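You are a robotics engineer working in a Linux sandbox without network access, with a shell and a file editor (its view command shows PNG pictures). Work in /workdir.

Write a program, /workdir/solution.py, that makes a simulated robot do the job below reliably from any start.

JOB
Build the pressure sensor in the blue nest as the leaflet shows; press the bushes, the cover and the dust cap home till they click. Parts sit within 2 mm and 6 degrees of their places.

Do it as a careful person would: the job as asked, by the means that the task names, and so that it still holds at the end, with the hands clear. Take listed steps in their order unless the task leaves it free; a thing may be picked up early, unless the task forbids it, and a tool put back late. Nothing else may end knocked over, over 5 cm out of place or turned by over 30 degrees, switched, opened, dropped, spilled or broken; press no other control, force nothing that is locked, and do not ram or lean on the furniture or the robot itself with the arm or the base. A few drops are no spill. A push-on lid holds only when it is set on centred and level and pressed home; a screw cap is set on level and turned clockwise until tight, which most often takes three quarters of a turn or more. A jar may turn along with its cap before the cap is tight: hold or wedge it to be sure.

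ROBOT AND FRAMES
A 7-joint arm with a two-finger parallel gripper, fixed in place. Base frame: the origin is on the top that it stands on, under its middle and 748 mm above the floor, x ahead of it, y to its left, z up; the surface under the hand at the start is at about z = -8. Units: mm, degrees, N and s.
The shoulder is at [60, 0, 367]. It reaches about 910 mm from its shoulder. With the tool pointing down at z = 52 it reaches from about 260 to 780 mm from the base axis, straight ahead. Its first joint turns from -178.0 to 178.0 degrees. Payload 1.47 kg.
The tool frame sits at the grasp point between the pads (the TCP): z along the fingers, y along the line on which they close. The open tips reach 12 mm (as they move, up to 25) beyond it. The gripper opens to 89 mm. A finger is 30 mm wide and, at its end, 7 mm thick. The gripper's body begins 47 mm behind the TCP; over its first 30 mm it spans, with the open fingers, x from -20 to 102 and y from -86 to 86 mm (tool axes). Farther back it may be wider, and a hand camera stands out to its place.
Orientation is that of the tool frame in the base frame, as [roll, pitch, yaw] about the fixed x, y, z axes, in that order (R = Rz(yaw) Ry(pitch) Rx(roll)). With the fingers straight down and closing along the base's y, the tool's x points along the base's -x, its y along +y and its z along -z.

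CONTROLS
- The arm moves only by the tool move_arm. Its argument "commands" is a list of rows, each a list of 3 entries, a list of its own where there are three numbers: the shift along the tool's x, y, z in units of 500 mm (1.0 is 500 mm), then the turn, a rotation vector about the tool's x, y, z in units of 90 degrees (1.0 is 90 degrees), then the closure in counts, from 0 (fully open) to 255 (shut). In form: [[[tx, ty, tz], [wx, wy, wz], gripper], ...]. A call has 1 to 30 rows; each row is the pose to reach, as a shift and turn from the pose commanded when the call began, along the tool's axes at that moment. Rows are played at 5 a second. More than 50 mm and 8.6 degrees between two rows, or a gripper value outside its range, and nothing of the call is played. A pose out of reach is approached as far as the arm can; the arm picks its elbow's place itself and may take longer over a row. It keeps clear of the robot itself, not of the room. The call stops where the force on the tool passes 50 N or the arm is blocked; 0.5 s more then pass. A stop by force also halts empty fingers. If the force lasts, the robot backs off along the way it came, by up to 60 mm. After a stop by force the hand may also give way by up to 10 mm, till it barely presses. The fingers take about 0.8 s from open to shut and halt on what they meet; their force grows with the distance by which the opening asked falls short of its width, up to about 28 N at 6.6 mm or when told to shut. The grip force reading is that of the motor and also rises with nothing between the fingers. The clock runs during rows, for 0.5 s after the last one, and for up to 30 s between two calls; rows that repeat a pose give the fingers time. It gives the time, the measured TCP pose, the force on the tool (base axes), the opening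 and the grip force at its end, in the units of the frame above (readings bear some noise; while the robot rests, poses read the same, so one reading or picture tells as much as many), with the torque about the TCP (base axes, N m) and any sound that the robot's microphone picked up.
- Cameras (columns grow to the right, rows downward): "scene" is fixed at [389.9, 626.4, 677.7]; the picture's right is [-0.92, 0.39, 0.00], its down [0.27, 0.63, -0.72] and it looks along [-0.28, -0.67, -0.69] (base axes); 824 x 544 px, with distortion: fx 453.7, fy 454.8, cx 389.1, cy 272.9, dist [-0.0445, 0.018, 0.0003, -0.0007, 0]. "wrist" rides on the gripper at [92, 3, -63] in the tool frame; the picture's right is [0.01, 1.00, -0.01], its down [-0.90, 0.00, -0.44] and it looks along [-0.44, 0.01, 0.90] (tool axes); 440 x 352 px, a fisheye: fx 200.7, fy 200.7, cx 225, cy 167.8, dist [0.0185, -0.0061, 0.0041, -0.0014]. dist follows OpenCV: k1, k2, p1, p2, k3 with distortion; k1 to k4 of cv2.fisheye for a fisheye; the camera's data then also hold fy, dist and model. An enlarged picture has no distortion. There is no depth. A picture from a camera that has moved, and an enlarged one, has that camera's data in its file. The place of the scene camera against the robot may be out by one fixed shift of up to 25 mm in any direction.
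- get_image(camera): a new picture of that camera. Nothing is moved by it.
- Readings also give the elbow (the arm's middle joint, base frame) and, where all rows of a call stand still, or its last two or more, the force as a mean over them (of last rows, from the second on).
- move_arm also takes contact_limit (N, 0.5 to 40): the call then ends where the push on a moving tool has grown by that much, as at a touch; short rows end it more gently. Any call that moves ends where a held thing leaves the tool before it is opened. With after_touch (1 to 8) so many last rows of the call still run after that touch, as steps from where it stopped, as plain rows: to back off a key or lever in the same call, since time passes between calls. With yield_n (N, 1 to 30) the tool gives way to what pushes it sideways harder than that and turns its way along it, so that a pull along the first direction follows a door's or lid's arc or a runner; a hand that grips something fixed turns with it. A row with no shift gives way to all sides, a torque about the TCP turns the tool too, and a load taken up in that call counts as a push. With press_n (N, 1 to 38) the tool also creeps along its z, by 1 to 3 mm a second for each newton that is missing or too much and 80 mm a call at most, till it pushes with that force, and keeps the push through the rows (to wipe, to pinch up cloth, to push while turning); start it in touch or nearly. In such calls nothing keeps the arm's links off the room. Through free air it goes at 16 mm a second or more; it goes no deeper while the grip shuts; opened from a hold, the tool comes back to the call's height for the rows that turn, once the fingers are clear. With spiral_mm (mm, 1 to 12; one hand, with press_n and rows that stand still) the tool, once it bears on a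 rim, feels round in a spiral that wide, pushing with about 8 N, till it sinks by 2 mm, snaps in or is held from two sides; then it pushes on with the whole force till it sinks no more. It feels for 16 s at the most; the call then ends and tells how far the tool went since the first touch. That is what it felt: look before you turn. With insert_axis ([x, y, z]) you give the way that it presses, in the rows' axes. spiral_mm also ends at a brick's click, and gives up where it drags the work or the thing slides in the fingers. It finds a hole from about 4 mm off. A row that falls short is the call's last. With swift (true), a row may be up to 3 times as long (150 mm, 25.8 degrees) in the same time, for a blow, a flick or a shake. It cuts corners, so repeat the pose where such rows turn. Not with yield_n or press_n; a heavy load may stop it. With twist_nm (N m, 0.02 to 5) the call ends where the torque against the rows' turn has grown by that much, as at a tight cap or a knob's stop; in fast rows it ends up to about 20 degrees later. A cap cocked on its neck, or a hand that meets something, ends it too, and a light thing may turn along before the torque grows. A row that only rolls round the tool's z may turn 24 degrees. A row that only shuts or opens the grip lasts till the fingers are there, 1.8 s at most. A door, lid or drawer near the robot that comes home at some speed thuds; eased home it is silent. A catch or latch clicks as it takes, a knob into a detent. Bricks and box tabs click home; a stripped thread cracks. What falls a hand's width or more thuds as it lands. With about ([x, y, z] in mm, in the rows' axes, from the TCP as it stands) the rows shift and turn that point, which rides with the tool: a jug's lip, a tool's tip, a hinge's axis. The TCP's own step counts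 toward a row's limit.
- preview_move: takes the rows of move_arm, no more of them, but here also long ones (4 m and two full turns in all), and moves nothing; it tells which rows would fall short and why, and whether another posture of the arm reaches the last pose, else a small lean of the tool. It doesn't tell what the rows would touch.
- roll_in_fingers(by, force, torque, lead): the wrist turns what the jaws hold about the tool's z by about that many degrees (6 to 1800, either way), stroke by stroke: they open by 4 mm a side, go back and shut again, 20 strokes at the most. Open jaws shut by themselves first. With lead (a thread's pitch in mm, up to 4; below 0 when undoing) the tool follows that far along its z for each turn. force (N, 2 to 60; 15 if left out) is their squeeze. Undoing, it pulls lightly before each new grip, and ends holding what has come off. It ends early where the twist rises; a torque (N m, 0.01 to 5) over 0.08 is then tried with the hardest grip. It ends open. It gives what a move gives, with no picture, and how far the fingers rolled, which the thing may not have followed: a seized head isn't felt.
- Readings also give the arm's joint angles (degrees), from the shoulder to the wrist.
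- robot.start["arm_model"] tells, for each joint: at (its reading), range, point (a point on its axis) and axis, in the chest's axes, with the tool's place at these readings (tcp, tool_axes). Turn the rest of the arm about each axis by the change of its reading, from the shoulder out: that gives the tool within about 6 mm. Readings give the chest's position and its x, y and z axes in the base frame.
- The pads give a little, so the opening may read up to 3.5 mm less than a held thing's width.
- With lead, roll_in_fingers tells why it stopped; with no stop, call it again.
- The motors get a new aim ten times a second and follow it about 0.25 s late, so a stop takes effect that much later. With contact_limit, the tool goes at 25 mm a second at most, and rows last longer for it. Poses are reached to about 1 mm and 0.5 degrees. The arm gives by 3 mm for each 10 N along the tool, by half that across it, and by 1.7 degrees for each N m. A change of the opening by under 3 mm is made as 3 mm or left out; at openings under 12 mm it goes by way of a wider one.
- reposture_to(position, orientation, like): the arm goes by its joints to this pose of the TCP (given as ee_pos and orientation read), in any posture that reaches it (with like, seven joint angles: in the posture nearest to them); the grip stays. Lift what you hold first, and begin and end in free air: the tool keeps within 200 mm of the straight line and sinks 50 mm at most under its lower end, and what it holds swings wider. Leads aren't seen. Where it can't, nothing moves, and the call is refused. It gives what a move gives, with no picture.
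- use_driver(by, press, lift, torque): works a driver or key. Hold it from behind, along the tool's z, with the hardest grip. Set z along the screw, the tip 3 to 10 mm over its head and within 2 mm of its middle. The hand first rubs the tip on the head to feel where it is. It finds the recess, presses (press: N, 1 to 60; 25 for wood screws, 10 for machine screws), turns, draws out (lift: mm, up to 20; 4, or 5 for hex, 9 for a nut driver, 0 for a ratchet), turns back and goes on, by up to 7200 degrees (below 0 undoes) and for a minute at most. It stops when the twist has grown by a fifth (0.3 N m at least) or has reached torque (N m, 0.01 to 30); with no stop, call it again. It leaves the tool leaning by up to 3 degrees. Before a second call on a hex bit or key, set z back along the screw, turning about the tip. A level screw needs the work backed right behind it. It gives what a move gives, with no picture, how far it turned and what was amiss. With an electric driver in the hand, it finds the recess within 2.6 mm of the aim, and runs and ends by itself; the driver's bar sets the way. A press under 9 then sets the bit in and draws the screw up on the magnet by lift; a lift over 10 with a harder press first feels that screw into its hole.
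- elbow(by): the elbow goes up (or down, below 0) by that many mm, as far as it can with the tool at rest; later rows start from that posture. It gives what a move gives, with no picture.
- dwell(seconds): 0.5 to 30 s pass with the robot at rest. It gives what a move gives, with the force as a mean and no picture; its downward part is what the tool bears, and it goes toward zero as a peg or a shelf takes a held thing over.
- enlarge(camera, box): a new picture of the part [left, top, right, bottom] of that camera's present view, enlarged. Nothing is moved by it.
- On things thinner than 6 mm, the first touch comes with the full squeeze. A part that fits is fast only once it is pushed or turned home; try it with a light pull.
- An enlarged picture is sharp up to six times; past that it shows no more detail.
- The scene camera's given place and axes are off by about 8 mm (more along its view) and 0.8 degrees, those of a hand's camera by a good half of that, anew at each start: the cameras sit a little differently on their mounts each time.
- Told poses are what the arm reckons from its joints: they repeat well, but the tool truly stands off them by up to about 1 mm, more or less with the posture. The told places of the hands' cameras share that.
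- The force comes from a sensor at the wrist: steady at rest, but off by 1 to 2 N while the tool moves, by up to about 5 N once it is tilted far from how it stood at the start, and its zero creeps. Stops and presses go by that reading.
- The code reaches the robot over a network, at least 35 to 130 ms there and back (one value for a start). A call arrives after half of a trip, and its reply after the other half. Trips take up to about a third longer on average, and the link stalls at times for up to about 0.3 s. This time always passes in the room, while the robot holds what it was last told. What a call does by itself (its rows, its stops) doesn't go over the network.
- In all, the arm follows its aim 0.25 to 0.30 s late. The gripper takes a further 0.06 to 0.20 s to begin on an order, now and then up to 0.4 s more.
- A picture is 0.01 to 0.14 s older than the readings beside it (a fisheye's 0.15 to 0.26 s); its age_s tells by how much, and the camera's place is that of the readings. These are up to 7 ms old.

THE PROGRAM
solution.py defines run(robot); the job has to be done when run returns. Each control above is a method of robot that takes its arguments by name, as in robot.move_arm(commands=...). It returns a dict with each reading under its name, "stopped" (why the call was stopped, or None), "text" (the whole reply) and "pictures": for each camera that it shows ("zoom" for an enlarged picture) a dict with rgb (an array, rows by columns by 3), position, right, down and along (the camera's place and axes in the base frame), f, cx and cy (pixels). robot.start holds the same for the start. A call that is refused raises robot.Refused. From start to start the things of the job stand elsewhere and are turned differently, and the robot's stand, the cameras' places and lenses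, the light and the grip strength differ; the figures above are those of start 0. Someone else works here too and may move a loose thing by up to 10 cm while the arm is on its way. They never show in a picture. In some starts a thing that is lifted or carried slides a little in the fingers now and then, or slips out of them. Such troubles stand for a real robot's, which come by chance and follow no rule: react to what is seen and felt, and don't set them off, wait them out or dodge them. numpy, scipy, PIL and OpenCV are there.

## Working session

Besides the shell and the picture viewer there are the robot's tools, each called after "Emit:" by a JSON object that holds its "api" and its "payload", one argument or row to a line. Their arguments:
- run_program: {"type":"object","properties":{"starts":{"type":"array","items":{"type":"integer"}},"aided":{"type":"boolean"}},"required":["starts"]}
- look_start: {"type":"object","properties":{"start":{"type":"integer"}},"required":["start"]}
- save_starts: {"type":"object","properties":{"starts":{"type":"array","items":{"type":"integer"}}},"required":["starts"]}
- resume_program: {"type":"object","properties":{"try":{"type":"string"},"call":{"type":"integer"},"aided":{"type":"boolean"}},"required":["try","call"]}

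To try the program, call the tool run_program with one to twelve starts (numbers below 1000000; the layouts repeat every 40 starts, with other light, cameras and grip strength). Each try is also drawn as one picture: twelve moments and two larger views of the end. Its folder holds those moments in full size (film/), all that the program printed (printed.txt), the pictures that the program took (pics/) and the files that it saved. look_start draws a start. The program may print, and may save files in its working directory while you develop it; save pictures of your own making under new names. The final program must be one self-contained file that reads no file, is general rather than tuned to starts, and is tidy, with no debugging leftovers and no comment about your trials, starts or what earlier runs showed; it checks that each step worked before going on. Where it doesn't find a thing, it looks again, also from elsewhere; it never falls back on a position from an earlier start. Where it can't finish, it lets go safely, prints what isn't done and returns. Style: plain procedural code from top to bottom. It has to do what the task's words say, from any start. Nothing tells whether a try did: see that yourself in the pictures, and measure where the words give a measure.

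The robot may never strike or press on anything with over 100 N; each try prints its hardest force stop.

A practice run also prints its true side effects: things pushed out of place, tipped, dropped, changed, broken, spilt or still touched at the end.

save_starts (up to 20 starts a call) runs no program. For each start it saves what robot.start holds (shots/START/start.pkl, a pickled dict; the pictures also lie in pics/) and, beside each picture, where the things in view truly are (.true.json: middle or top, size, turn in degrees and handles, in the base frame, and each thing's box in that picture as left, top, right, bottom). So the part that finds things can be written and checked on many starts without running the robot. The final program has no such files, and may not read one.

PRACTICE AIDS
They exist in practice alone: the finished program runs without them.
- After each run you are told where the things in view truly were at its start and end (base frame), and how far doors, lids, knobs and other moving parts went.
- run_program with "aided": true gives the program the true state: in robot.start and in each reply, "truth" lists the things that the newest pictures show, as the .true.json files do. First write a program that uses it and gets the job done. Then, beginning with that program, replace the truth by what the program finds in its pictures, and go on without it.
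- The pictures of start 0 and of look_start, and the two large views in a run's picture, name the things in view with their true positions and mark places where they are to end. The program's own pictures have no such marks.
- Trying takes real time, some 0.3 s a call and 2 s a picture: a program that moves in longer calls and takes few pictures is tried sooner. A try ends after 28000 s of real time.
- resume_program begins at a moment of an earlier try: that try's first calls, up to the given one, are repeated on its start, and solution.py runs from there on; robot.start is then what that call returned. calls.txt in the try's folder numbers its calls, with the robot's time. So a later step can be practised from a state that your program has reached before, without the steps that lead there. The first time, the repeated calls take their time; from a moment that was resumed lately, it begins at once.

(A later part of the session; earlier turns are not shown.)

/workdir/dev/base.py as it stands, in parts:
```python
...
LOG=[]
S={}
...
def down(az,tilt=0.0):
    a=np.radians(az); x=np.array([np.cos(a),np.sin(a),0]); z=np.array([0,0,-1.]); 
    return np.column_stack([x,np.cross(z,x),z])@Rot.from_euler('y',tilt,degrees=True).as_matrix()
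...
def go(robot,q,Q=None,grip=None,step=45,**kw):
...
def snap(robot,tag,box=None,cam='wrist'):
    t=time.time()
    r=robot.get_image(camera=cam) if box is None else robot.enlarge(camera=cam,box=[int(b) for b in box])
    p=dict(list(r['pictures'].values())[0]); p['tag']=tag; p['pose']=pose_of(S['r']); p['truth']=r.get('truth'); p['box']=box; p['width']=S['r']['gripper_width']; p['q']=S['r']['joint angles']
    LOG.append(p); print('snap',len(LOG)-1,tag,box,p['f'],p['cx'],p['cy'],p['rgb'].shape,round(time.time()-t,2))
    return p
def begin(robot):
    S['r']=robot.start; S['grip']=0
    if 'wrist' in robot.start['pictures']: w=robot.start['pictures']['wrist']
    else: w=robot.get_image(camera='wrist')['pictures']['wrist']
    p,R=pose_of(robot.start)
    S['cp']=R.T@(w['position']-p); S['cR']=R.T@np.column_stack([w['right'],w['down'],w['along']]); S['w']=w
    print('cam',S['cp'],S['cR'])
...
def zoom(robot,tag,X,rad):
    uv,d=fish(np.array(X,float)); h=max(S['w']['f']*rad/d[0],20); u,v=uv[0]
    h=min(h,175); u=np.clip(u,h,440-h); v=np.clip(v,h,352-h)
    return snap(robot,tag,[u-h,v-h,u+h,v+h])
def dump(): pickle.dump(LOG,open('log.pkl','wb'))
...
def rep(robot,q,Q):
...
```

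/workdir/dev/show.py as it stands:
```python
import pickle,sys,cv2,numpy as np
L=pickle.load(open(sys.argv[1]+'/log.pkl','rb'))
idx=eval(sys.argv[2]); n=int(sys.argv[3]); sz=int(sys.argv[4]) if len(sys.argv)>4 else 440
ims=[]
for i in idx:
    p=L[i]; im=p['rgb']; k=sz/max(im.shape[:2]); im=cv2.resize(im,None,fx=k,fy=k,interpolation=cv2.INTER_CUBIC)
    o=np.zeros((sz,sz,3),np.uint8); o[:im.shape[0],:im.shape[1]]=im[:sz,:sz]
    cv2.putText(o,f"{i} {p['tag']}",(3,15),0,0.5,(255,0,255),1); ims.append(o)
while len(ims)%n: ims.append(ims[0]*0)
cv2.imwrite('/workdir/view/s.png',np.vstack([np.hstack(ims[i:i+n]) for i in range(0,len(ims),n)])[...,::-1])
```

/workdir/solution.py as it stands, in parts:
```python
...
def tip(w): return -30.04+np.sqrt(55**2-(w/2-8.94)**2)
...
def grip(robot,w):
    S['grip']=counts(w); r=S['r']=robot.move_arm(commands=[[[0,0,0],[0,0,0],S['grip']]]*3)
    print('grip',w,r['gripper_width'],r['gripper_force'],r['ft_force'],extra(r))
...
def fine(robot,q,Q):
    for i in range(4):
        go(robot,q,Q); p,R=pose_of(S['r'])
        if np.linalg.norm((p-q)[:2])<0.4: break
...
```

View /workdir/view/s1.png

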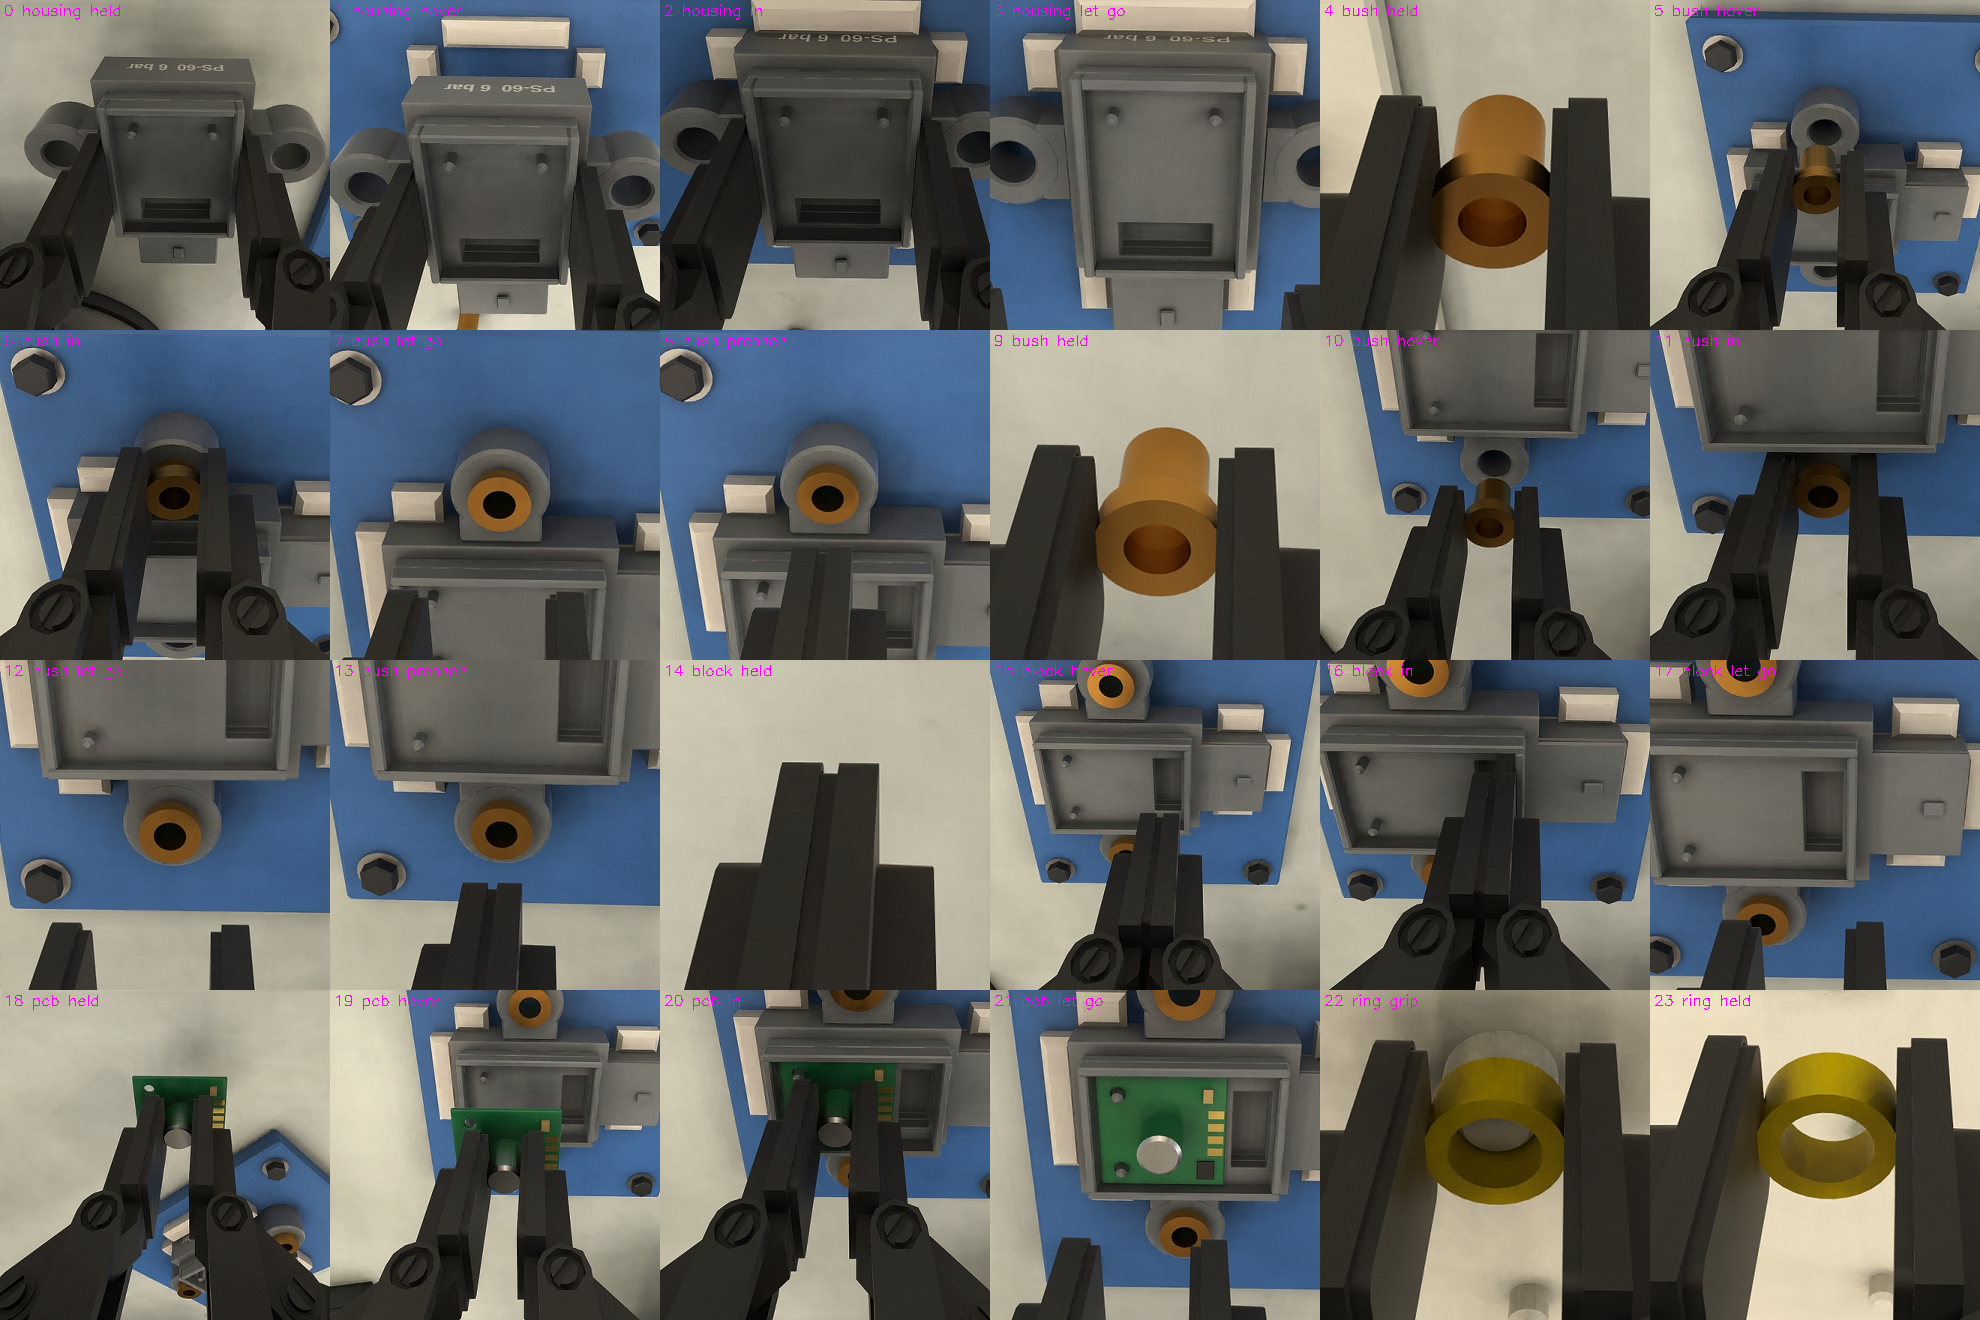

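View /workdir/view/s.png

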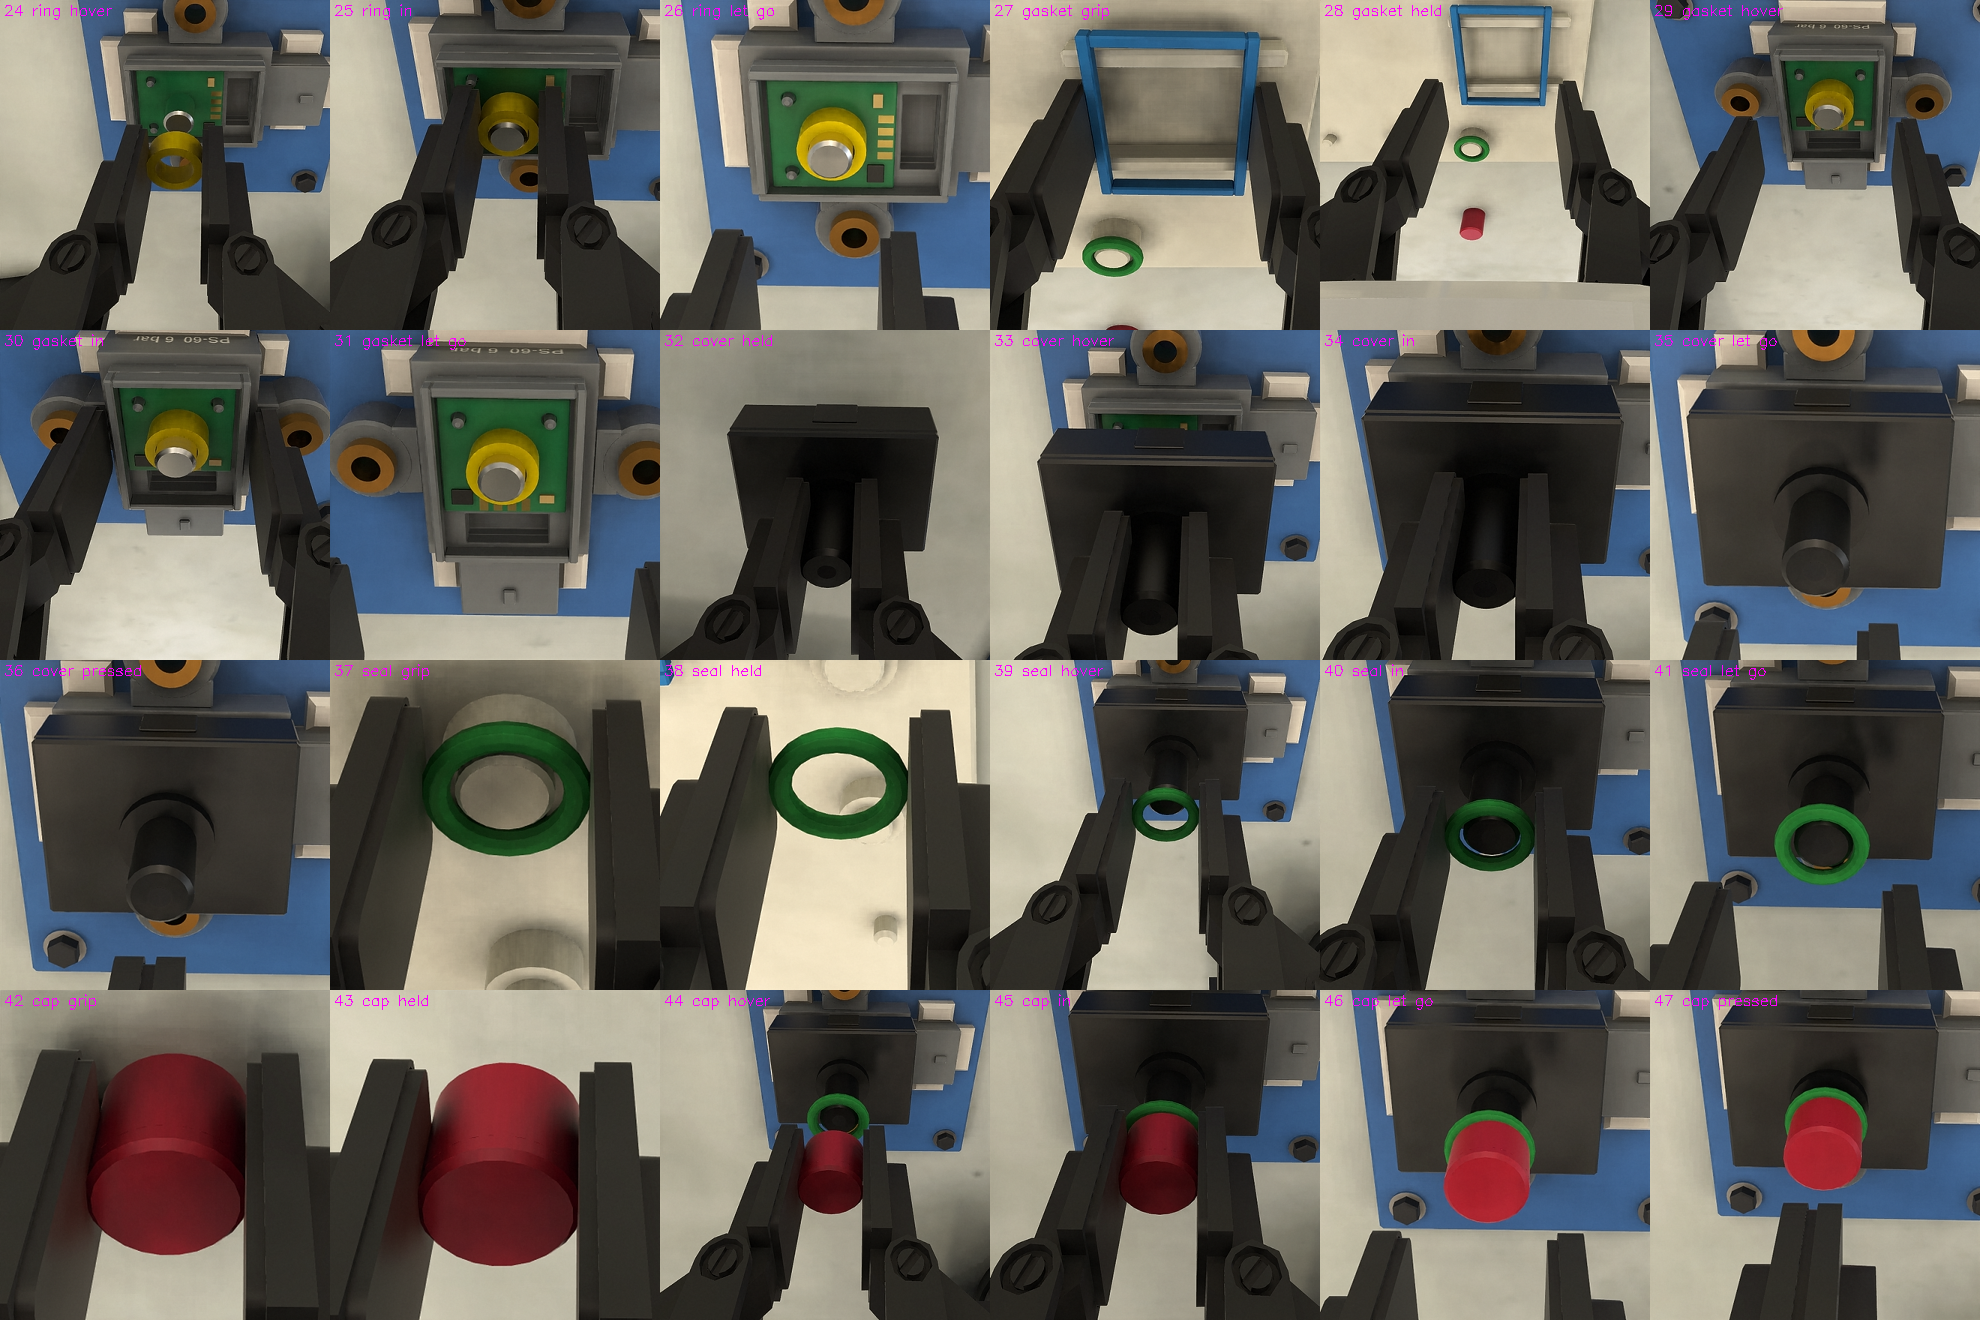

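View /workdir/view/leaf.png

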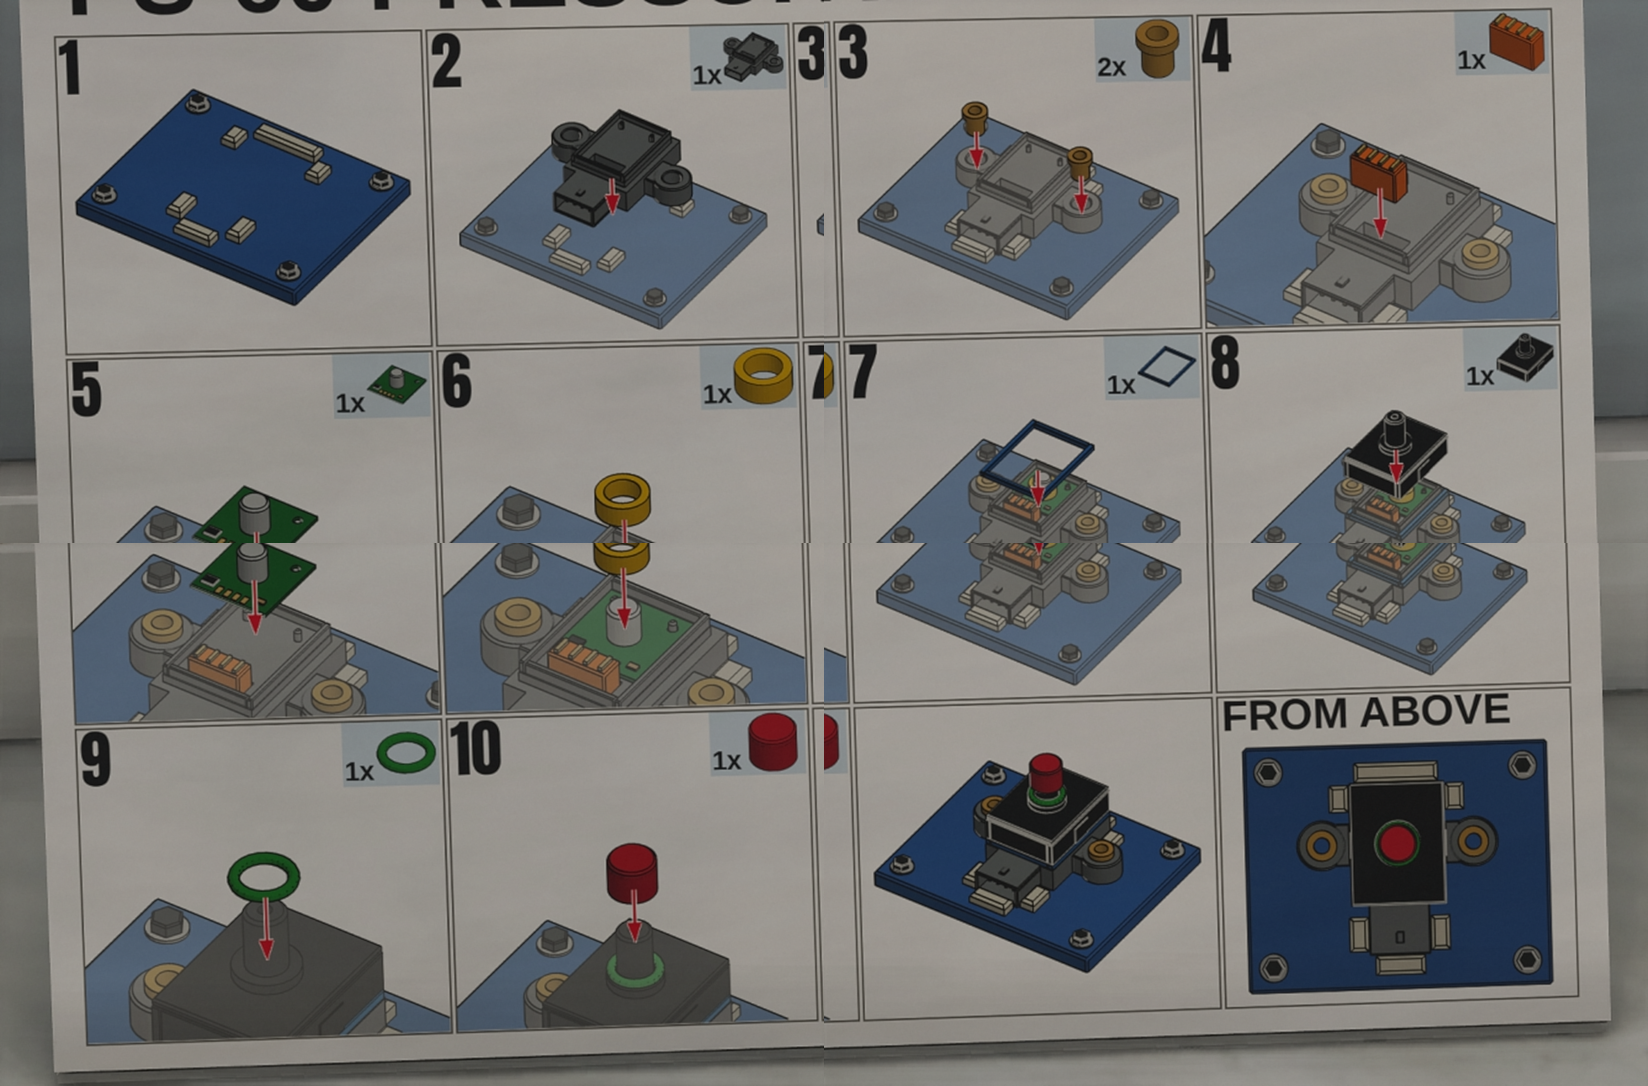

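```bash
cd /workdir && wc -l runs/008_start0/calls.txt && cut -c1-150 runs/008_start0/calls.txt | sed -n '70,240p' | grep -n -i 'repost' ; grep -n -A28 '===== gasket' runs/008_start0/printed.txt | cut -c1-260; grep -n -A26 '===== seal' runs/008_start0/printed.txt | cut -c1-260; sed -n '/^def view/,/^def run/p' solution.py | tail -25
```

```text
240 runs/008_start0/calls.txt
8:77 96.1 s reposture_to
16:85 104.7 s reposture_to
28:97 117.5 s reposture_to
37:106 127.0 s reposture_to
49:118 140.4 s reposture_to
61:130 152.0 s reposture_to
71:140 164.3 s reposture_to
83:152 179.2 s reposture_to
92:161 189.4 s reposture_to
100:169 198.3 s reposture_to
121:190 227.7 s reposture_to
132:201 239.0 s reposture_to
142:211 248.7 s reposture_to
154:223 261.4 s reposture_to
163:===== gasket
164-rep [651.7 260.6 130. ] err [ 0.3 -0.3  0.2] [ 0.19  0.11 -0.06] None [ 24.  48.   0.  80.   0.  52. -70.] [22.5, 47.8, 1.6, 79.9, -1.3, 52.3, -69.0] [ 0.2 -0.2 -0. ] 3.1 1.66
165-grip 65.75 65.6 0.1 [-0.1, -0.2, -0.2] {'stopped': None, 'mean force': [-0.1, -0.34, -0.14]}
166-go [651.7 260.6  52.6] err [-0.7 -0.2 -0.3] [-0.21  0.09 -0.06] None [0.0, -0.1, -0.3] 65.6 [22.7, 56.4, 1.6, 78.5, -2.1, 45.3, -68.3] [] 0.66
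167-go [651.7 260.6  27.6] err [0.6 0.5 1.1] [-0.2  -0.01 -0.06] None [0.0, -0.4, -0.1] 65.6 [22.6, 59.6, 1.6, 76.8, -2.3, 43.6, -68.2] [] 0.89
168-go [651.7 260.6  27.6] err [ 0.3 -0.5 -0.4] [ 0.31 -0.18 -0.06] None [0.2, -0.2, -0.1] 65.6 [22.3, 59.4, 1.9, 77.5, -2.1, 42.8, -68.5] [] 1.24
169-go [651.7 260.6  27.6] err [-0.7  0.  -0.7] [-0.2  -0.01  0.44] None [0.2, -0.2, -0.1] 65.6 [22.6, 59.6, 1.7, 77.2, -2.4, 43.4, -68.6] [] 0.48
170-go [651.7 260.6  27.6] err [ 0.3 -0.3  0.4] [-0.2  -0.01 -0.06] None [0.1, 0.1, 0.0] 65.6 [22.6, 59.6, 1.6, 77.0, -2.3, 43.6, -68.2] [] 0.49
171-grip 51.75 52.0 0.8 [-0.1, 0.1, -0.1] {'stopped': None, 'mean force': [-0.02, 0.08, -0.12]}
172-snap 27 gasket grip [np.float64(135.33976346194476), np.float64(172.36153621581622), np.float64(275.817024682473), np.float64(312.8387974363445)] 477.6 286.8 -10.2 (440, 440, 3) 0.7
173-go [651.7 260.6  67.6] err [-0.5  0.  -1.4] [ 0.39  0.12 -0.16] None [-0.1, 0.1, 0.0] 51.6 [21.9, 54.6, 2.4, 79.2, -2.2, 46.2, -68.4] [] 1.69
174-snap 28 gasket held [np.float64(118.33523787824309), np.float64(156.9403955185552), np.float64(295.22593170489466), np.float64(333.8310893452068)] 343.3 273.6 22.0 (440, 440, 3) 0.63
175-go [651.2 260.6 116.2] err [1.2 0.5 1.5] None None [-0.1, -0.1, -0.3] 51.6 [21.6, 49.2, 2.8, 79.7, -2.3, 51.1, -68.4] [] 1.01
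176-rep [291.2 232.3 101.8] err [ 0.06  0.21 -0.  ] [ 0.19 -0.21  0.2 ] None [ 45.   5.  -0. 158.   0.  17. -43.] [42.0, 5.1, 2.9, 158.2, -0.9, 16.4, -42.1] [0.5 0.2 0.3] 2.3 1.4
177-go [291.2 232.3  71.8] err [-0.24 -0.09 -0.2 ] [-0.3   0.11 -0.3 ] None [0.1, 0.0, -0.1] 51.6 [46.1, 12.5, -0.8, 157.1, 0.1, 10.8, -42.2] [] 1.01
178-snap 29 gasket hover [np.float64(124.93649414656359), np.float64(143.58796255285398), np.float64(290.92259436483573), np.float64(309.5740627711261)] 410.4 274.4 55.6 (440, 440, 3) 0.66
179-go [291.2 232.3  45.8] err [-0.24 -0.09  0.2 ] [ 0.1 -0.   0.2] None [0.0, -0.2, 0.2] 51.6 [45.1, 18.9, 0.1, 156.2, 0.2, 4.9, -42.9] [] 2.32
180-left 4.196387171114949 [0.03, -0.02, 0.0] {'stopped': None}
181-snap 30 gasket in [np.float64(132.46072761802557), np.float64(170.5350725091189), np.float64(280.22121406110807), np.float64(318.29555895220136)] 441.6 281.2 -5.1 (440, 440, 3) 0.61
182-grip 58.75 58.4 0.1 [0.0, -0.1, 0.1] {'stopped': None, 'mean force': [-0.04, -0.13, 0.13]}
183-go [291.2 232.3 101.8] err [ 0.56 -0.59 -0.3 ] [ 0.1 -0.   0.2] None [-0.4, -0.3, -0.2] 58.4 [44.5, 5.2, 0.4, 158.1, 0.0, 16.6, -42.9] [] 0.61
184-snap 31 gasket let go [np.float64(154.94087984806012), np.float64(137.91677399494418), np.float64(264.86934354960476), np.float64(247.84523769648885)] 738.4 287.0 119.0 (440, 440, 3) 0.71
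185-[('open housing', [291.0, 219.0, 18.0], [5.0, 32.0], -2.0, 0), ('circuit board', [291.0, 239.0, 34.0], [26.0, 42.0], -2.0, 0), ('gel ring', [291.0, 239.0, 32.0], [28.0, 37.0], 3.0, 0), ('flanged bush', [334.0, 231.0, 15.0], [6.0, 24.0], -116.0, 0), ('flang
186-go [291.8 231.7 140. ] err [-0.3  0.5 -0.2] None None [0.1, -0.2, -0.2] 58.4 [44.3, -3.5, 0.8, 158.1, 0.2, 25.3, -42.9] [] 0.52
187-===== cover
188-rep [ 62.2 382.  130. ] err [-0.05  0.25 -0.2 ] [-0.12  0.08 -0.  ] None [ 90.   7.  -0. 147.   0.  26. -10.] [91.1, 6.9, -1.4, 147.2, 0.5, 25.9, -10.9] [0.2 0.5 0.8] 1.8 1.1
189-grip 28.125 28.4 0.0 [0.1, 0.0, -0.1] {'stopped': None, 'mean force': [0.04, -0.06, -0.01]}
190-go [ 62.2 382.   67.5] err [-0.15 -0.35  0.15] [ 0.12 -0.08  0.1 ] None [0.0, -0.3, -0.3] 28.4 [90.4, 19.0, -0.6, 146.7, 0.3, 14.2, -10.6] [] 0.6
191-go [ 62.2 382.   42.5] err [0.15 0.05 0.25] [ 0.21 -0.06  0.1 ] None [-0.5, -0.7, -0.5] 28.4 [90.1, 24.2, -0.3, 145.5, 0.2, 10.1, -10.6] [] 0.49
220:===== seal
221-rep [629.9 180.5 130. ] err [-0.6  0.2  0.5] [ 0.1 -0.1 -0.2] None [18. 39.  0. 96.  0. 45. 18.] [17.7, 38.5, -0.2, 96.3, 0.3, 45.1, 17.6] [ 0.5 -0.4  0.2] 2.8 2.07
222-grip 37.585 38.0 0.0 [0.1, -0.1, -0.1] {'stopped': None, 'mean force': [0.04, -0.03, -0.11]}
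223-go [629.9 180.5  55.5] err [ 1.   -0.6  -0.37] [0.1 0.1 0.3] None [0.4, -0.2, 0.2] 38.0 [17.5, 47.6, 0.0, 94.6, 0.2, 37.8, 17.0] [] 0.98
224-go [629.9 180.5  30.5] err [0.8  0.8  1.13] [-0.  -0.1 -0.2] None [0.7, -0.7, -0.1] 38.0 [17.8, 50.7, -0.2, 93.7, 0.2, 35.5, 17.7] [] 0.49
225-go [629.9 180.5  30.5] err [-1.1  -0.5  -1.17] [-0.2  0.  -0.1] None [-0.2, -0.1, -0.1] 38.0 [17.9, 50.8, -0.3, 94.0, 0.1, 35.2, 17.8] [] 0.51
226-go [629.9 180.5  30.5] err [0.   0.2  0.63] [-0.2 -0.   0.4] None [-0.3, -0.1, 0.0] 38.0 [17.8, 50.7, -0.2, 93.7, -0.1, 35.6, 17.4] [] 0.5
227-grip 23.585 25.6 7.1 [-0.2, -0.2, -0.1] {'stopped': None, 'mean force': [-0.27, -0.18, -0.14]}
228-snap 37 seal grip [np.float64(171.36199951919582), np.float64(204.05925931539673), np.float64(241.89036927185708), np.float64(274.587629068058)] 1060.9 334.6 -193.7 (440, 440, 3) 1.09
229-go [629.9 180.5  70.5] err [-0.4  -0.4  -1.07] [ 0.2 -0.1 -0.1] None [-0.1, -0.2, -0.7] 25.6 [17.5, 45.5, 0.0, 95.8, 0.3, 38.6, 17.4] [] 0.99
230-snap 38 seal held [np.float64(164.1592784561968), np.float64(199.4345684326851), np.float64(247.10108791946223), np.float64(282.37637789595055)] 879.3 320.1 -138.4 (440, 440, 3) 0.6
231-go [629.5 180.1 119.4] err [0.4 0.5 0.6] None None [0.0, -0.1, 0.0] 25.6 [17.6, 39.7, 0.0, 96.2, 0.3, 44.1, 17.5] [] 1.14
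232-rep [291.2 232.3 133.3] err [-0.14 -0.19  0.33] [-0.11 -0.2   0.1 ] None [ 45.  -2.   0. 158.   0.  24.  47.] [37.2, -2.2, 8.1, 158.2, 0.2, 23.9, 47.3] [0.3 0.  0.1] 2.0 2.44
233-go [291.2 232.3 103.3] err [0.16 0.61 0.03] [0.12 0.4  0.1 ] None [0.0, -0.2, -0.2] 25.6 [36.8, 5.0, 7.9, 157.8, -1.3, 17.5, 48.1] [] 1.08
234-go [291.2 232.3 103.3] err [0.16 0.21 0.03] [-0.1 -0.1 -0. ] None [-0.1, -0.2, -0.2] 25.6 [37.1, 4.9, 7.5, 158.0, -2.7, 17.2, 49.5] [] 0.87
235-snap 39 seal hover [np.float64(126.64607075060681), np.float64(142.5314199291896), np.float64(289.44761832525626), np.float64(305.33296750383903)] 424.5 273.4 60.0 (440, 440, 3) 0.65
236-go [291.2 232.3  76.3] err [ 0.36  0.41 20.23] [-0.1 -0.1 -0. ] stopped in row 8: the force on the tool changed by as much as was asked; the commanded pose now lies on the row's line, as far along as the tool got [-0.2, -0.4, -0.1] 25.6 [37.2, 6.6, 7.2, 15
237-left 23.2300909619819 [0.0, -0.01, -0.01] {'stopped': "stopped in row 8: the force on the tool changed by as much as was asked; the commanded pose now lies on the row's line, as far along as the tool got", 'stopped in row 8': "the force on the tool changed
238-snap 40 seal in [np.float64(143.23775742583587), np.float64(155.61013505420533), np.float64(274.033544607309), np.float64(286.4059222356785)] 568.0 279.5 38.0 (440, 440, 3) 0.63
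239-grip 30.585 30.8 0.0 [-0.1, 0.1, 0.0] {'stopped': None, 'mean force': [-0.1, 0.0, 0.02]}
240-go [291.2 232.3 133.3] err [-0.24  0.31 -0.27] [ 0.29 -0.21 -0.1 ] None [0.0, 0.1, -0.3] 30.8 [36.7, -2.2, 8.6, 158.4, 1.0, 23.5, 46.8] [] 0.5
241-snap 41 seal let go [np.float64(157.52789119802847), np.float64(137.3137066714427), np.float64(265.746857017619), np.float64(245.5326724910332)] 755.6 279.6 121.8 (440, 440, 3) 0.57
242-[('open housing', [291.0, 218.0, 18.0], [5.0, 32.0], -2.0, 0), ('circuit board', [291.0, 239.0, 34.0], [26.0, 42.0], -3.0, 0), ('gel ring', [291.0, 239.0, 32.0], [28.0, 37.0], 3.0, 0), ('stem seal', [291.0, 233.0, 76.0], [73.0, 78.0], 178.0, 1), ('stem cov
243-go [291.  232.6 140. ] err [ 0.  -0.1  0.6] None None [0.0, -0.4, -0.1] 30.8 [36.8, -3.8, 8.6, 158.3, 1.4, 25.2, 46.5] [] 0.51
244-===== cap
245-rep [626.8  58.5 130. ] err [0.  1.1 0.5] [0.  0.  0.1] None [  6.  34.   0. 104.   0.  42.   6.] [6.5, 34.0, -0.5, 104.0, 0.5, 42.0, 5.6] [0.3 0.7 0.7] 2.6 1.48
246-grip 33.92999999999999 34.0 0.1 [0.0, 0.0, -0.1] {'stopped': None, 'mean force': [-0.17, 0.03, 0.14]}
def view(robot,tag,c,az,tilt,dist,rad,off=0,side=0):
    Q=down(az,tilt)
    d=Q@S['cR']@Rot.from_rotvec([-off,side,0],degrees=True).apply([0,0,1])
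    q=np.array(c,float)-d*dist-Q@S['cp']
    p,R=pose_of(S['r'])
    if ik(q,Q) is None: print('skip'); return
    if p[2]<80: go(robot,[p[0],p[1],90],None)
    if not rep(robot,[q[0],q[1],max(q[2],90)],Q): return
    if q[2]<90: go(robot,q,Q)
    S['r']=robot.dwell(seconds=0.5)
    return zoom(robot,tag,c,rad)
K=1.075
def tip(w): return -30.04+np.sqrt(55**2-(w/2-8.94)**2)
def counts(w): return int(np.clip(round((88.8-w)/0.3485),0,255))
def grip(robot,w):
    S['grip']=counts(w); r=S['r']=robot.move_arm(commands=[[[0,0,0],[0,0,0],S['grip']]]*3)
    print('grip',w,r['gripper_width'],r['gripper_force'],r['ft_force'],extra(r))
def extra(r): return {k:v for k,v in r.items() if k not in ('text','pictures','truth','t','ee_pos','orientation','ft_force','torque','gripper_width','gripper_force','joint angles','elbow','chest position','chest axes') and not k.startswith('joints allow')}
def fine(robot,q,Q):
    for i in range(4):
        go(robot,q,Q); p,R=pose_of(S['r'])
        if np.linalg.norm((p-q)[:2])<0.4: break
def run(robot):
```

```bash
cd /workdir && sed -n '1,/^def run/p' solution.py | head -n -1 > dev/base.py && cp dev/base.py solution.py && cat >> solution.py <<'E'
def tr(n):
    print([ (t['name'],t['centre'],t['size'] if 'size' in t else '',t['foot_top_z'],t['yaw'],t['tilt']) for t in LOG[-1]['truth'] if n in t['name']])
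def run(robot):
    begin(robot); S['arm']=pickle.load(open('/workdir/shots/0/start.pkl','rb'))['arm_model']
    S['cp']=S['cp']+S['cR']@[7,2.3,-4.4]
    Rn=Rot.from_euler('z',-2.3,degrees=True).as_matrix(); H=np.array([290.72,219.4,4.8])+Rn@[0,12*K,0]
    try:
        rep(robot,[439,-28,130],down(0)); snap(robot,'b'); tr('block')
        t=[t for t in LOG[-1]['truth'] if 'block' in t['name']][0]
        yaw=(t['yaw']+90)%180-90
        w=10*K; dz=11*K+tip(w); q=np.array([t['centre'][0],t['centre'][1],-8.3+dz]); Q=down(yaw)
        grip(robot,w+12); go(robot,q+[0,0,25],Q); fine(robot,q,Q); grip(robot,0); go(robot,q+[0,0,80],Q); zoom(robot,'block held',q+[0,0,80-dz+8],25)
        Q=down(-2.3); t=H+Rn@np.array([0,-19,12])*K; q=t+[0,0,dz]
        rep(robot,q+[0,0,60],Q); fine(robot,q+[0,0,18],Q); zoom(robot,'hover',t+[0,0,20],35)
        r=go(robot,q+[0,0,2.5],Q,step=1.5,contact_limit=6); print('left',r['ee_pos'][2]-q[2]); zoom(robot,'in',t+[0,0,10],35); tr('block')
        grip(robot,w+4); go(robot,q+[0,0,60],Q); zoom(robot,'let go',t+[0,0,10],35); tr('block')
        go(robot,q+[0,0,90],Q)
        p=(651.7,260.6,7.8); w=50*K; dz=-2+tip(w); q=np.array(p)+[0,0,dz]; Q=down(93.36)
        rep(robot,[q[0],q[1],130],Q); grip(robot,w+12); go(robot,q+[0,0,25],Q); fine(robot,q,Q)
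        zoom(robot,'open',q-[0,0,dz-5],43); tr('gasket')
        for ww in (w-2,w-5.5,w-9,w-15,0):
            grip(robot,ww); zoom(robot,'grip %.1f'%ww,q-[0,0,dz-5],43); tr('gasket')
        grip(robot,w+10); zoom(robot,'open',q-[0,0,dz-5],43); tr('gasket')
        grip(robot,w-4); go(robot,q+[0,0,40],Q); zoom(robot,'held',q-[0,0,dz-45],43); tr('gasket')
    finally: dump()
E
python - <<'E'
import pickle
s=pickle.load(open('/workdir/shots/0/start.pkl','rb')); print(s['arm_model']); print([k for k in s])
E
```

```text
{'at': [77.73, -0.18, 5.9, 115.07, 0.01, 65.11, -96.36], 'range': [[-175.0, 175.0], [-116.0, 118.0], [-175.0, 175.0], [-3.0, 181.0], [-175.0, 175.0], [-95.0, 178.0], [-175.0, 175.0]], 'point': [[60.0, 0.0, 0.0], [60.0, 0.0, 0.0], [59.8, -0.9, 293.0], [65.6, 51.3, 293.2], [103.7, 392.5, 219.4], [103.7, 392.5, 219.4], [112.2, 468.0, 122.4]], 'axis': [[0.0, 0.0, 1.0], [-0.9772, 0.2125, 0.0], [-0.0007, -0.0031, 1.0], [-0.9938, 0.1109, -0.0003], [0.1007, 0.9016, -0.4208], [-0.9938, 0.111, -0.0002], [0.0002, 0.0001, -1.0]], 'slides': [False, False, False, False, False, False, False], 'tcp': [112.2, 468.0, -27.4], 'tool_axes': [[-1.0, 0.0003, -0.0002], [0.0003, 1.0, 0.0001], [0.0002, 0.0001, -1.0]]}
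['stopped', 'text', 't', 'ee_pos', 'orientation', 'ft_force', 'torque', 'gripper_width', 'gripper_force', 'joint angles', 'elbow', 'chest position', 'chest axes', 'pictures', 'arm_model']
```

Emit:
{"api": "resume_program", "payload": {
  "try": "008_start0",
  "call": 151,
  "aided": true
}}

```text
start 0: the program ran to its end; ended at 220 s after 42 calls; force stops 0; side effects: none; picture: runs/009_start0/film.png
truly, at the start (base frame, mm): open housing middle [117.0, 282.0, 5.0], turned 3.0 degrees; contact block middle [437.0, 53.0, 2.0], turned 15.0 degrees; circuit board middle [377.0, 358.0, 0.0], turned 43.0 degrees; gel ring middle [576.0, 177.0, 12.0], turned 4.0 degrees; cover gasket middle [652.0, 261.0, 10.0], turned 3.0 degrees; stem seal middle [630.0, 181.0, 10.0], turned -179.0 degrees; stem cover middle [62.0, 382.0, 17.0], turned -80.0 degrees; flanged bush middle [615.0, 126.0, 1.0], turned -106.0 degrees; flanged bush middle [257.0, 72.0, 1.0], turned -156.0 degrees; dust cap middle [627.0, 59.0, 1.0], turned -141.0 degrees; leaflet middle [191.0, 583.0, 125.0], turned -11.0 degrees
truly, at the end (base frame, mm): open housing middle [291.0, 219.0, 18.0], turned -2.0 degrees; contact block middle [291.0, 212.0, 29.0], turned -2.0 degrees; circuit board middle [291.0, 239.0, 34.0], turned -2.0 degrees; gel ring middle [291.0, 239.0, 32.0], turned 3.0 degrees; cover gasket middle [653.0, 261.0, 10.0], turned 3.0 degrees; stem seal middle [630.0, 181.0, 10.0], turned -179.0 degrees; stem cover middle [62.0, 382.0, 17.0], turned -80.0 degrees; flanged bush middle [334.0, 231.0, 15.0], turned -116.0 degrees; flanged bush middle [248.0, 234.0, 15.0], turned -178.0 degrees; dust cap middle [627.0, 59.0, 1.0], turned -141.0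 degrees; kitting board middle [570.0, 222.0, 2.0], turned 4.0 degrees
at64(136.1136495624965), np.float64(172.45101807310465), np.float64(276.35242343563317), np.float64(312.6897919462413)] 478.6 283.7 -10.2 (440, 440, 3) 0.57
[('cover gasket', [652.0, 261.0, 10.0], [54.0, 69.0, 4.0], [8.0, 12.0], 3.0, 0)]
grip 48.25 47.2 0.2 [-0.2, 0.0, -0.1] {'stopped': None, 'mean force': [-0.22, -0.05, -0.16]}
snap 7 grip 48.2 [np.float64(136.1136495624965), np.float64(172.45101807310465), np.float64(276.35242343563317), np.float64(312.6897919462413)] 478.6 283.7 -10.2 (440, 440, 3) 0.92
[('cover gasket', [652.0, 261.0, 10.0], [54.0, 69.0, 4.0], [8.0, 12.0], 3.0, 0)]
grip 44.75 44.4 0.8 [-0.3, -0.1, -0.1] {'stopped': None, 'mean force': [-0.24, -0.03, -0.27]}
snap 8 grip 44.8 [np.float64(136.1078099924996), np.float64(172.5339621579602), np.float64(276.42545525116515), np.float64(312.8516074166257)] 478.6 283.7 -10.2 (440, 440, 3) 0.57
[('cover gasket', [652.0, 261.0, 10.0], [54.0, 69.0, 4.0], [8.0, 12.0], 3.0, 0)]
grip 38.75 36.8 1.0 [-0.3, -0.1, 0.0] {'stopped': None, 'mean force': [-0.21, -0.05, -0.11]}
snap 9 grip 38.8 [np.float64(136.20508669619795), np.float64(172.36777009449014), np.float64(276.36967434709146), np.float64(312.53235774538365)] 478.6 283.7 -10.2 (440, 440, 3) 0.59
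[('cover gasket', [652.0, 261.0, 10.0], [54.0, 69.0, 4.0], [8.0, 12.0], 3.0, 0)]
grip 0 24.8 27.6 [-0.4, -0.3, 2.1] {'stopped': None, 'mean force': [-0.49, -0.17, 1.34]}
snap 10 grip 0.0 [np.float64(136.1944412431903), np.float64(171.87622990087723), np.float64(276.1329624854329), np.float64(311.8147511431199)] 481.2 283.7 -7.9 (440, 440, 3) 0.59
[('cover gasket', [652.0, 261.0, 10.0], [54.0, 69.0, 4.0], [8.0, 12.0], 3.0, 0)]
grip 63.75 64.0 0.1 [0.2, -0.1, -0.2] {'stopped': None, 'mean force': [0.07, -0.19, 0.32]}
snap 11 open [np.float64(136.01828533351093), np.float64(172.46426157563195), np.float64(276.49715213057755), np.float64(312.94312837269854)] 478.6 283.7 -10.2 (440, 440, 3) 0.58
[('cover gasket', [651.0, 261.0, 10.0], [54.0, 69.0, 4.0], [8.0, 12.0], 3.0, 0)]
grip 49.75 50.0 0.8 [-0.2, -0.2, -0.1] {'stopped': None, 'mean force': [0.02, -0.2, -0.1]}
go [651.7 260.6  67.8] err [-1.4   0.2  -0.85] [ 0.1   0.01 -0.06] None [-0.1, 0.0, -0.1] 49.6 [22.0, 54.4, 2.5, 79.5, -2.7, 46.1, -67.9] [] 1.62
snap 12 held [np.float64(138.11992515180947), np.float64(173.86172438748423), np.float64(278.9185452839532), np.float64(314.66034451962804)] 473.2 276.5 -12.4 (440, 440, 3) 0.6
[('cover gasket', [653.0, 261.0, 10.0], [54.0, 69.0, 4.0], [8.0, 12.0], 3.0, 0)]
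```

```bash
cd /workdir && sed -i "s/print('snap',len(LOG)-1,tag,box,.*$/print('snap',len(LOG)-1,tag)/" dev/base.py && grep -v '^snap' runs/009_start0/printed.txt | cut -c1-200; python dev/show.py runs/009_start0 'range(1,13)' 4 440
```

```text
cam [ 90.9314586    2.60483539 -62.37134494] [[ 0.0101035  -0.89575732 -0.44459448]
 [ 0.99992369  0.00529313  0.01204863]
 [-0.00847484 -0.44467427  0.89569833]]
rep [439. -28. 130.] err [-0.2  0.4  0.1] [-0.1 -0.1 -0.3] None [ -4.   7.  -0. 148.   0.  26.  -4.] [-3.6, 6.5, -0.5, 147.8, -0.1, 25.5, -3.8] [0.9 0.1 0.6] 2.3 1.23
[('contact block', [439.0, -28.0, 2.0], [26.0, 11.0, 20.0], [-8.0, 12.0], 16.0, 0)]
grip 22.75 22.4 0.1 [-0.1, 0.1, 0.1] {'stopped': None, 'mean force': [-0.09, 0.04, 0.2]}
go [439.  -28.   53.4] err [-0.1  -0.3  -0.27] [ 0.22 -0.04  0.1 ] None [0.0, -0.3, -0.1] 22.4 [-6.6, 21.9, 1.8, 146.3, -2.3, 11.8, -18.9] [] 0.75
go [439.  -28.   28.4] err [ 0.1  -0.3  -0.77] [-0.22  0.04  0.  ] None [-0.1, -0.2, 0.2] 22.4 [-5.0, 27.3, 0.3, 144.8, -3.0, 7.9, -17.8] [] 0.46
grip 0 10.8 28.3 [-0.1, 0.1, 0.1] {'stopped': None, 'mean force': [-0.13, 0.09, 0.16]}
go [439.  -28.  108.4] err [0.9  0.   0.43] [ 0.34 -0.11  0.1 ] None [0.0, -0.2, -0.2] 10.8 [-7.1, 10.7, 2.6, 147.6, -0.4, 21.6, -20.2] [] 0.98
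rep [290.4 211.9 114.4] err [-0.52 -0.58 -0.27] [0.2  0.09 0.3 ] None [ 43.   0.   0. 161.   0.  19.  45.] [35.5, -0.1, 7.1, 161.3, 0.7, 18.7, 43.9] [-0.1  0.1  0.1] 2.0 2.11
go [290.4 211.9  72.4] err [ 0.48 -0.08  0.03] [-0.21 -0.29 -0.2 ] None [-0.2, 0.0, -0.3] 10.8 [37.0, 10.8, 4.1, 160.1, -6.9, 9.1, 50.3] [] 0.94
go [290.4 211.9  72.4] err [0.38 0.02 0.03] [ 0.01  0.2  -0.2 ] None [-0.1, 0.0, -0.4] 10.8 [35.7, 10.9, 5.4, 159.9, -5.4, 9.5, 48.8] [] 1.21
go [290.4 211.9  56.9] err [0.88 0.52 5.53] [ 0.01  0.2  -0.2 ] stopped in row 10: the force on the tool changed by as much as was asked; the commanded pose now lies on the row's line, as far along as
left 8.030660020366462
[('contact block', [292.0, 213.0, 36.0], [26.0, 11.0, 20.0], [26.0, 46.0], -3.0, 0)]
grip 14.75 14.8 0.0 [-0.3, -0.1, -0.3] {'stopped': None, 'mean force': [-0.29, -0.17, -0.19]}
go [290.4 211.9 114.4] err [-0.12 -0.58 -0.27] [ 0.1 -0.  -0.2] None [-0.2, -0.1, -0.3] 14.8 [33.6, 0.0, 8.9, 161.2, 0.3, 18.7, 44.7] [] 0.64
[('contact block', [291.0, 212.0, 29.0], [26.0, 11.0, 20.0], [19.0, 39.0], -2.0, 0)]
go [290.4 211.9 144.4] err [-0.82 -0.28  0.93] [ 0.2  -0.01 -0.2 ] None [-0.2, -0.1, -0.3] 14.8 [34.0, -7.5, 9.2, 161.1, 2.9, 26.2, 43.0] [] 0.47
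rep [651.7 260.6 130. ] err [ 0.  -0.1 -0.2] [-0.01  0.2   0.04] None [ 24.  48.   0.  80.   0.  52. -70.] [22.4, 48.0, 1.9, 79.6, -1.7, 52.7, -68.7] [-0.3  0.3 -0.3] 3.0 2.02
grip 65.75 65.6 0.0 [0.1, -0.2, -0.1] {'stopped': None, 'mean force': [0.01, -0.11, -0.07]}
go [651.7 260.6  52.8] err [1.2  1.2  1.75] [ 0.11 -0.09 -0.06] None [0.5, -0.1, 0.3] 65.6 [22.3, 56.3, 2.1, 78.2, -2.3, 45.3, -68.2] [] 0.66
go [651.7 260.6  27.8] err [-0.7  -0.5  -1.25] [ 0.1   0.01 -0.06] None [0.0, -0.1, -0.4] 65.6 [22.2, 59.4, 2.1, 77.6, -2.6, 43.0, -68.2] [] 0.92
go [651.7 260.6  27.8] err [ 0.4  -0.4  -0.45] [ 0.1   0.01 -0.06] None [-0.2, -0.2, 0.0] 65.6 [22.2, 59.6, 2.1, 77.1, -2.6, 43.3, -68.2] [] 0.51
go [651.7 260.6  27.8] err [-0.5  -0.1   0.65] [-0.41  0.17  0.44] None [0.0, 0.0, -0.4] 65.6 [22.4, 59.6, 2.0, 76.9, -2.9, 43.9, -68.3] [] 0.61
go [651.7 260.6  27.8] err [-0.3   0.   -0.25] [ 0.1   0.01 -0.06] None [-0.5, 0.0, -0.2] 65.6 [22.2, 59.5, 2.1, 77.3, -2.6, 43.2, -68.1] [] 0.94
[('cover gasket', [649.0, 261.0, 10.0], [54.0, 69.0, 4.0], [8.0, 12.0], 3.0, 0)]
grip 51.75 52.0 1.0 [-0.3, -0.2, -0.3] {'stopped': None, 'mean force': [-0.26, -0.07, -0.29]}
[('cover gasket', [652.0, 261.0, 10.0], [54.0, 69.0, 4.0], [8.0, 12.0], 3.0, 0)]
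grip 48.25 47.2 0.2 [-0.2, 0.0, -0.1] {'stopped': None, 'mean force': [-0.22, -0.05, -0.16]}
[('cover gasket', [652.0, 261.0, 10.0], [54.0, 69.0, 4.0], [8.0, 12.0], 3.0, 0)]
grip 44.75 44.4 0.8 [-0.3, -0.1, -0.1] {'stopped': None, 'mean force': [-0.24, -0.03, -0.27]}
[('cover gasket', [652.0, 261.0, 10.0], [54.0, 69.0, 4.0], [8.0, 12.0], 3.0, 0)]
grip 38.75 36.8 1.0 [-0.3, -0.1, 0.0] {'stopped': None, 'mean force': [-0.21, -0.05, -0.11]}
[('cover gasket', [652.0, 261.0, 10.0], [54.0, 69.0, 4.0], [8.0, 12.0], 3.0, 0)]
grip 0 24.8 27.6 [-0.4, -0.3, 2.1] {'stopped': None, 'mean force': [-0.49, -0.17, 1.34]}
[('cover gasket', [652.0, 261.0, 10.0], [54.0, 69.0, 4.0], [8.0, 12.0], 3.0, 0)]
grip 63.75 64.0 0.1 [0.2, -0.1, -0.2] {'stopped': None, 'mean force': [0.07, -0.19, 0.32]}
[('cover gasket', [651.0, 261.0, 10.0], [54.0, 69.0, 4.0], [8.0, 12.0], 3.0, 0)]
grip 49.75 50.0 0.8 [-0.2, -0.2, -0.1] {'stopped': None, 'mean force': [0.02, -0.2, -0.1]}
go [651.7 260.6  67.8] err [-1.4   0.2  -0.85] [ 0.1   0.01 -0.06] None [-0.1, 0.0, -0.1] 49.6 [22.0, 54.4, 2.5, 79.5, -2.7, 46.1, -67.9] [] 1.62
[('cover gasket', [653.0, 261.0, 10.0], [54.0, 69.0, 4.0], [8.0, 12.0], 3.0, 0)]
```

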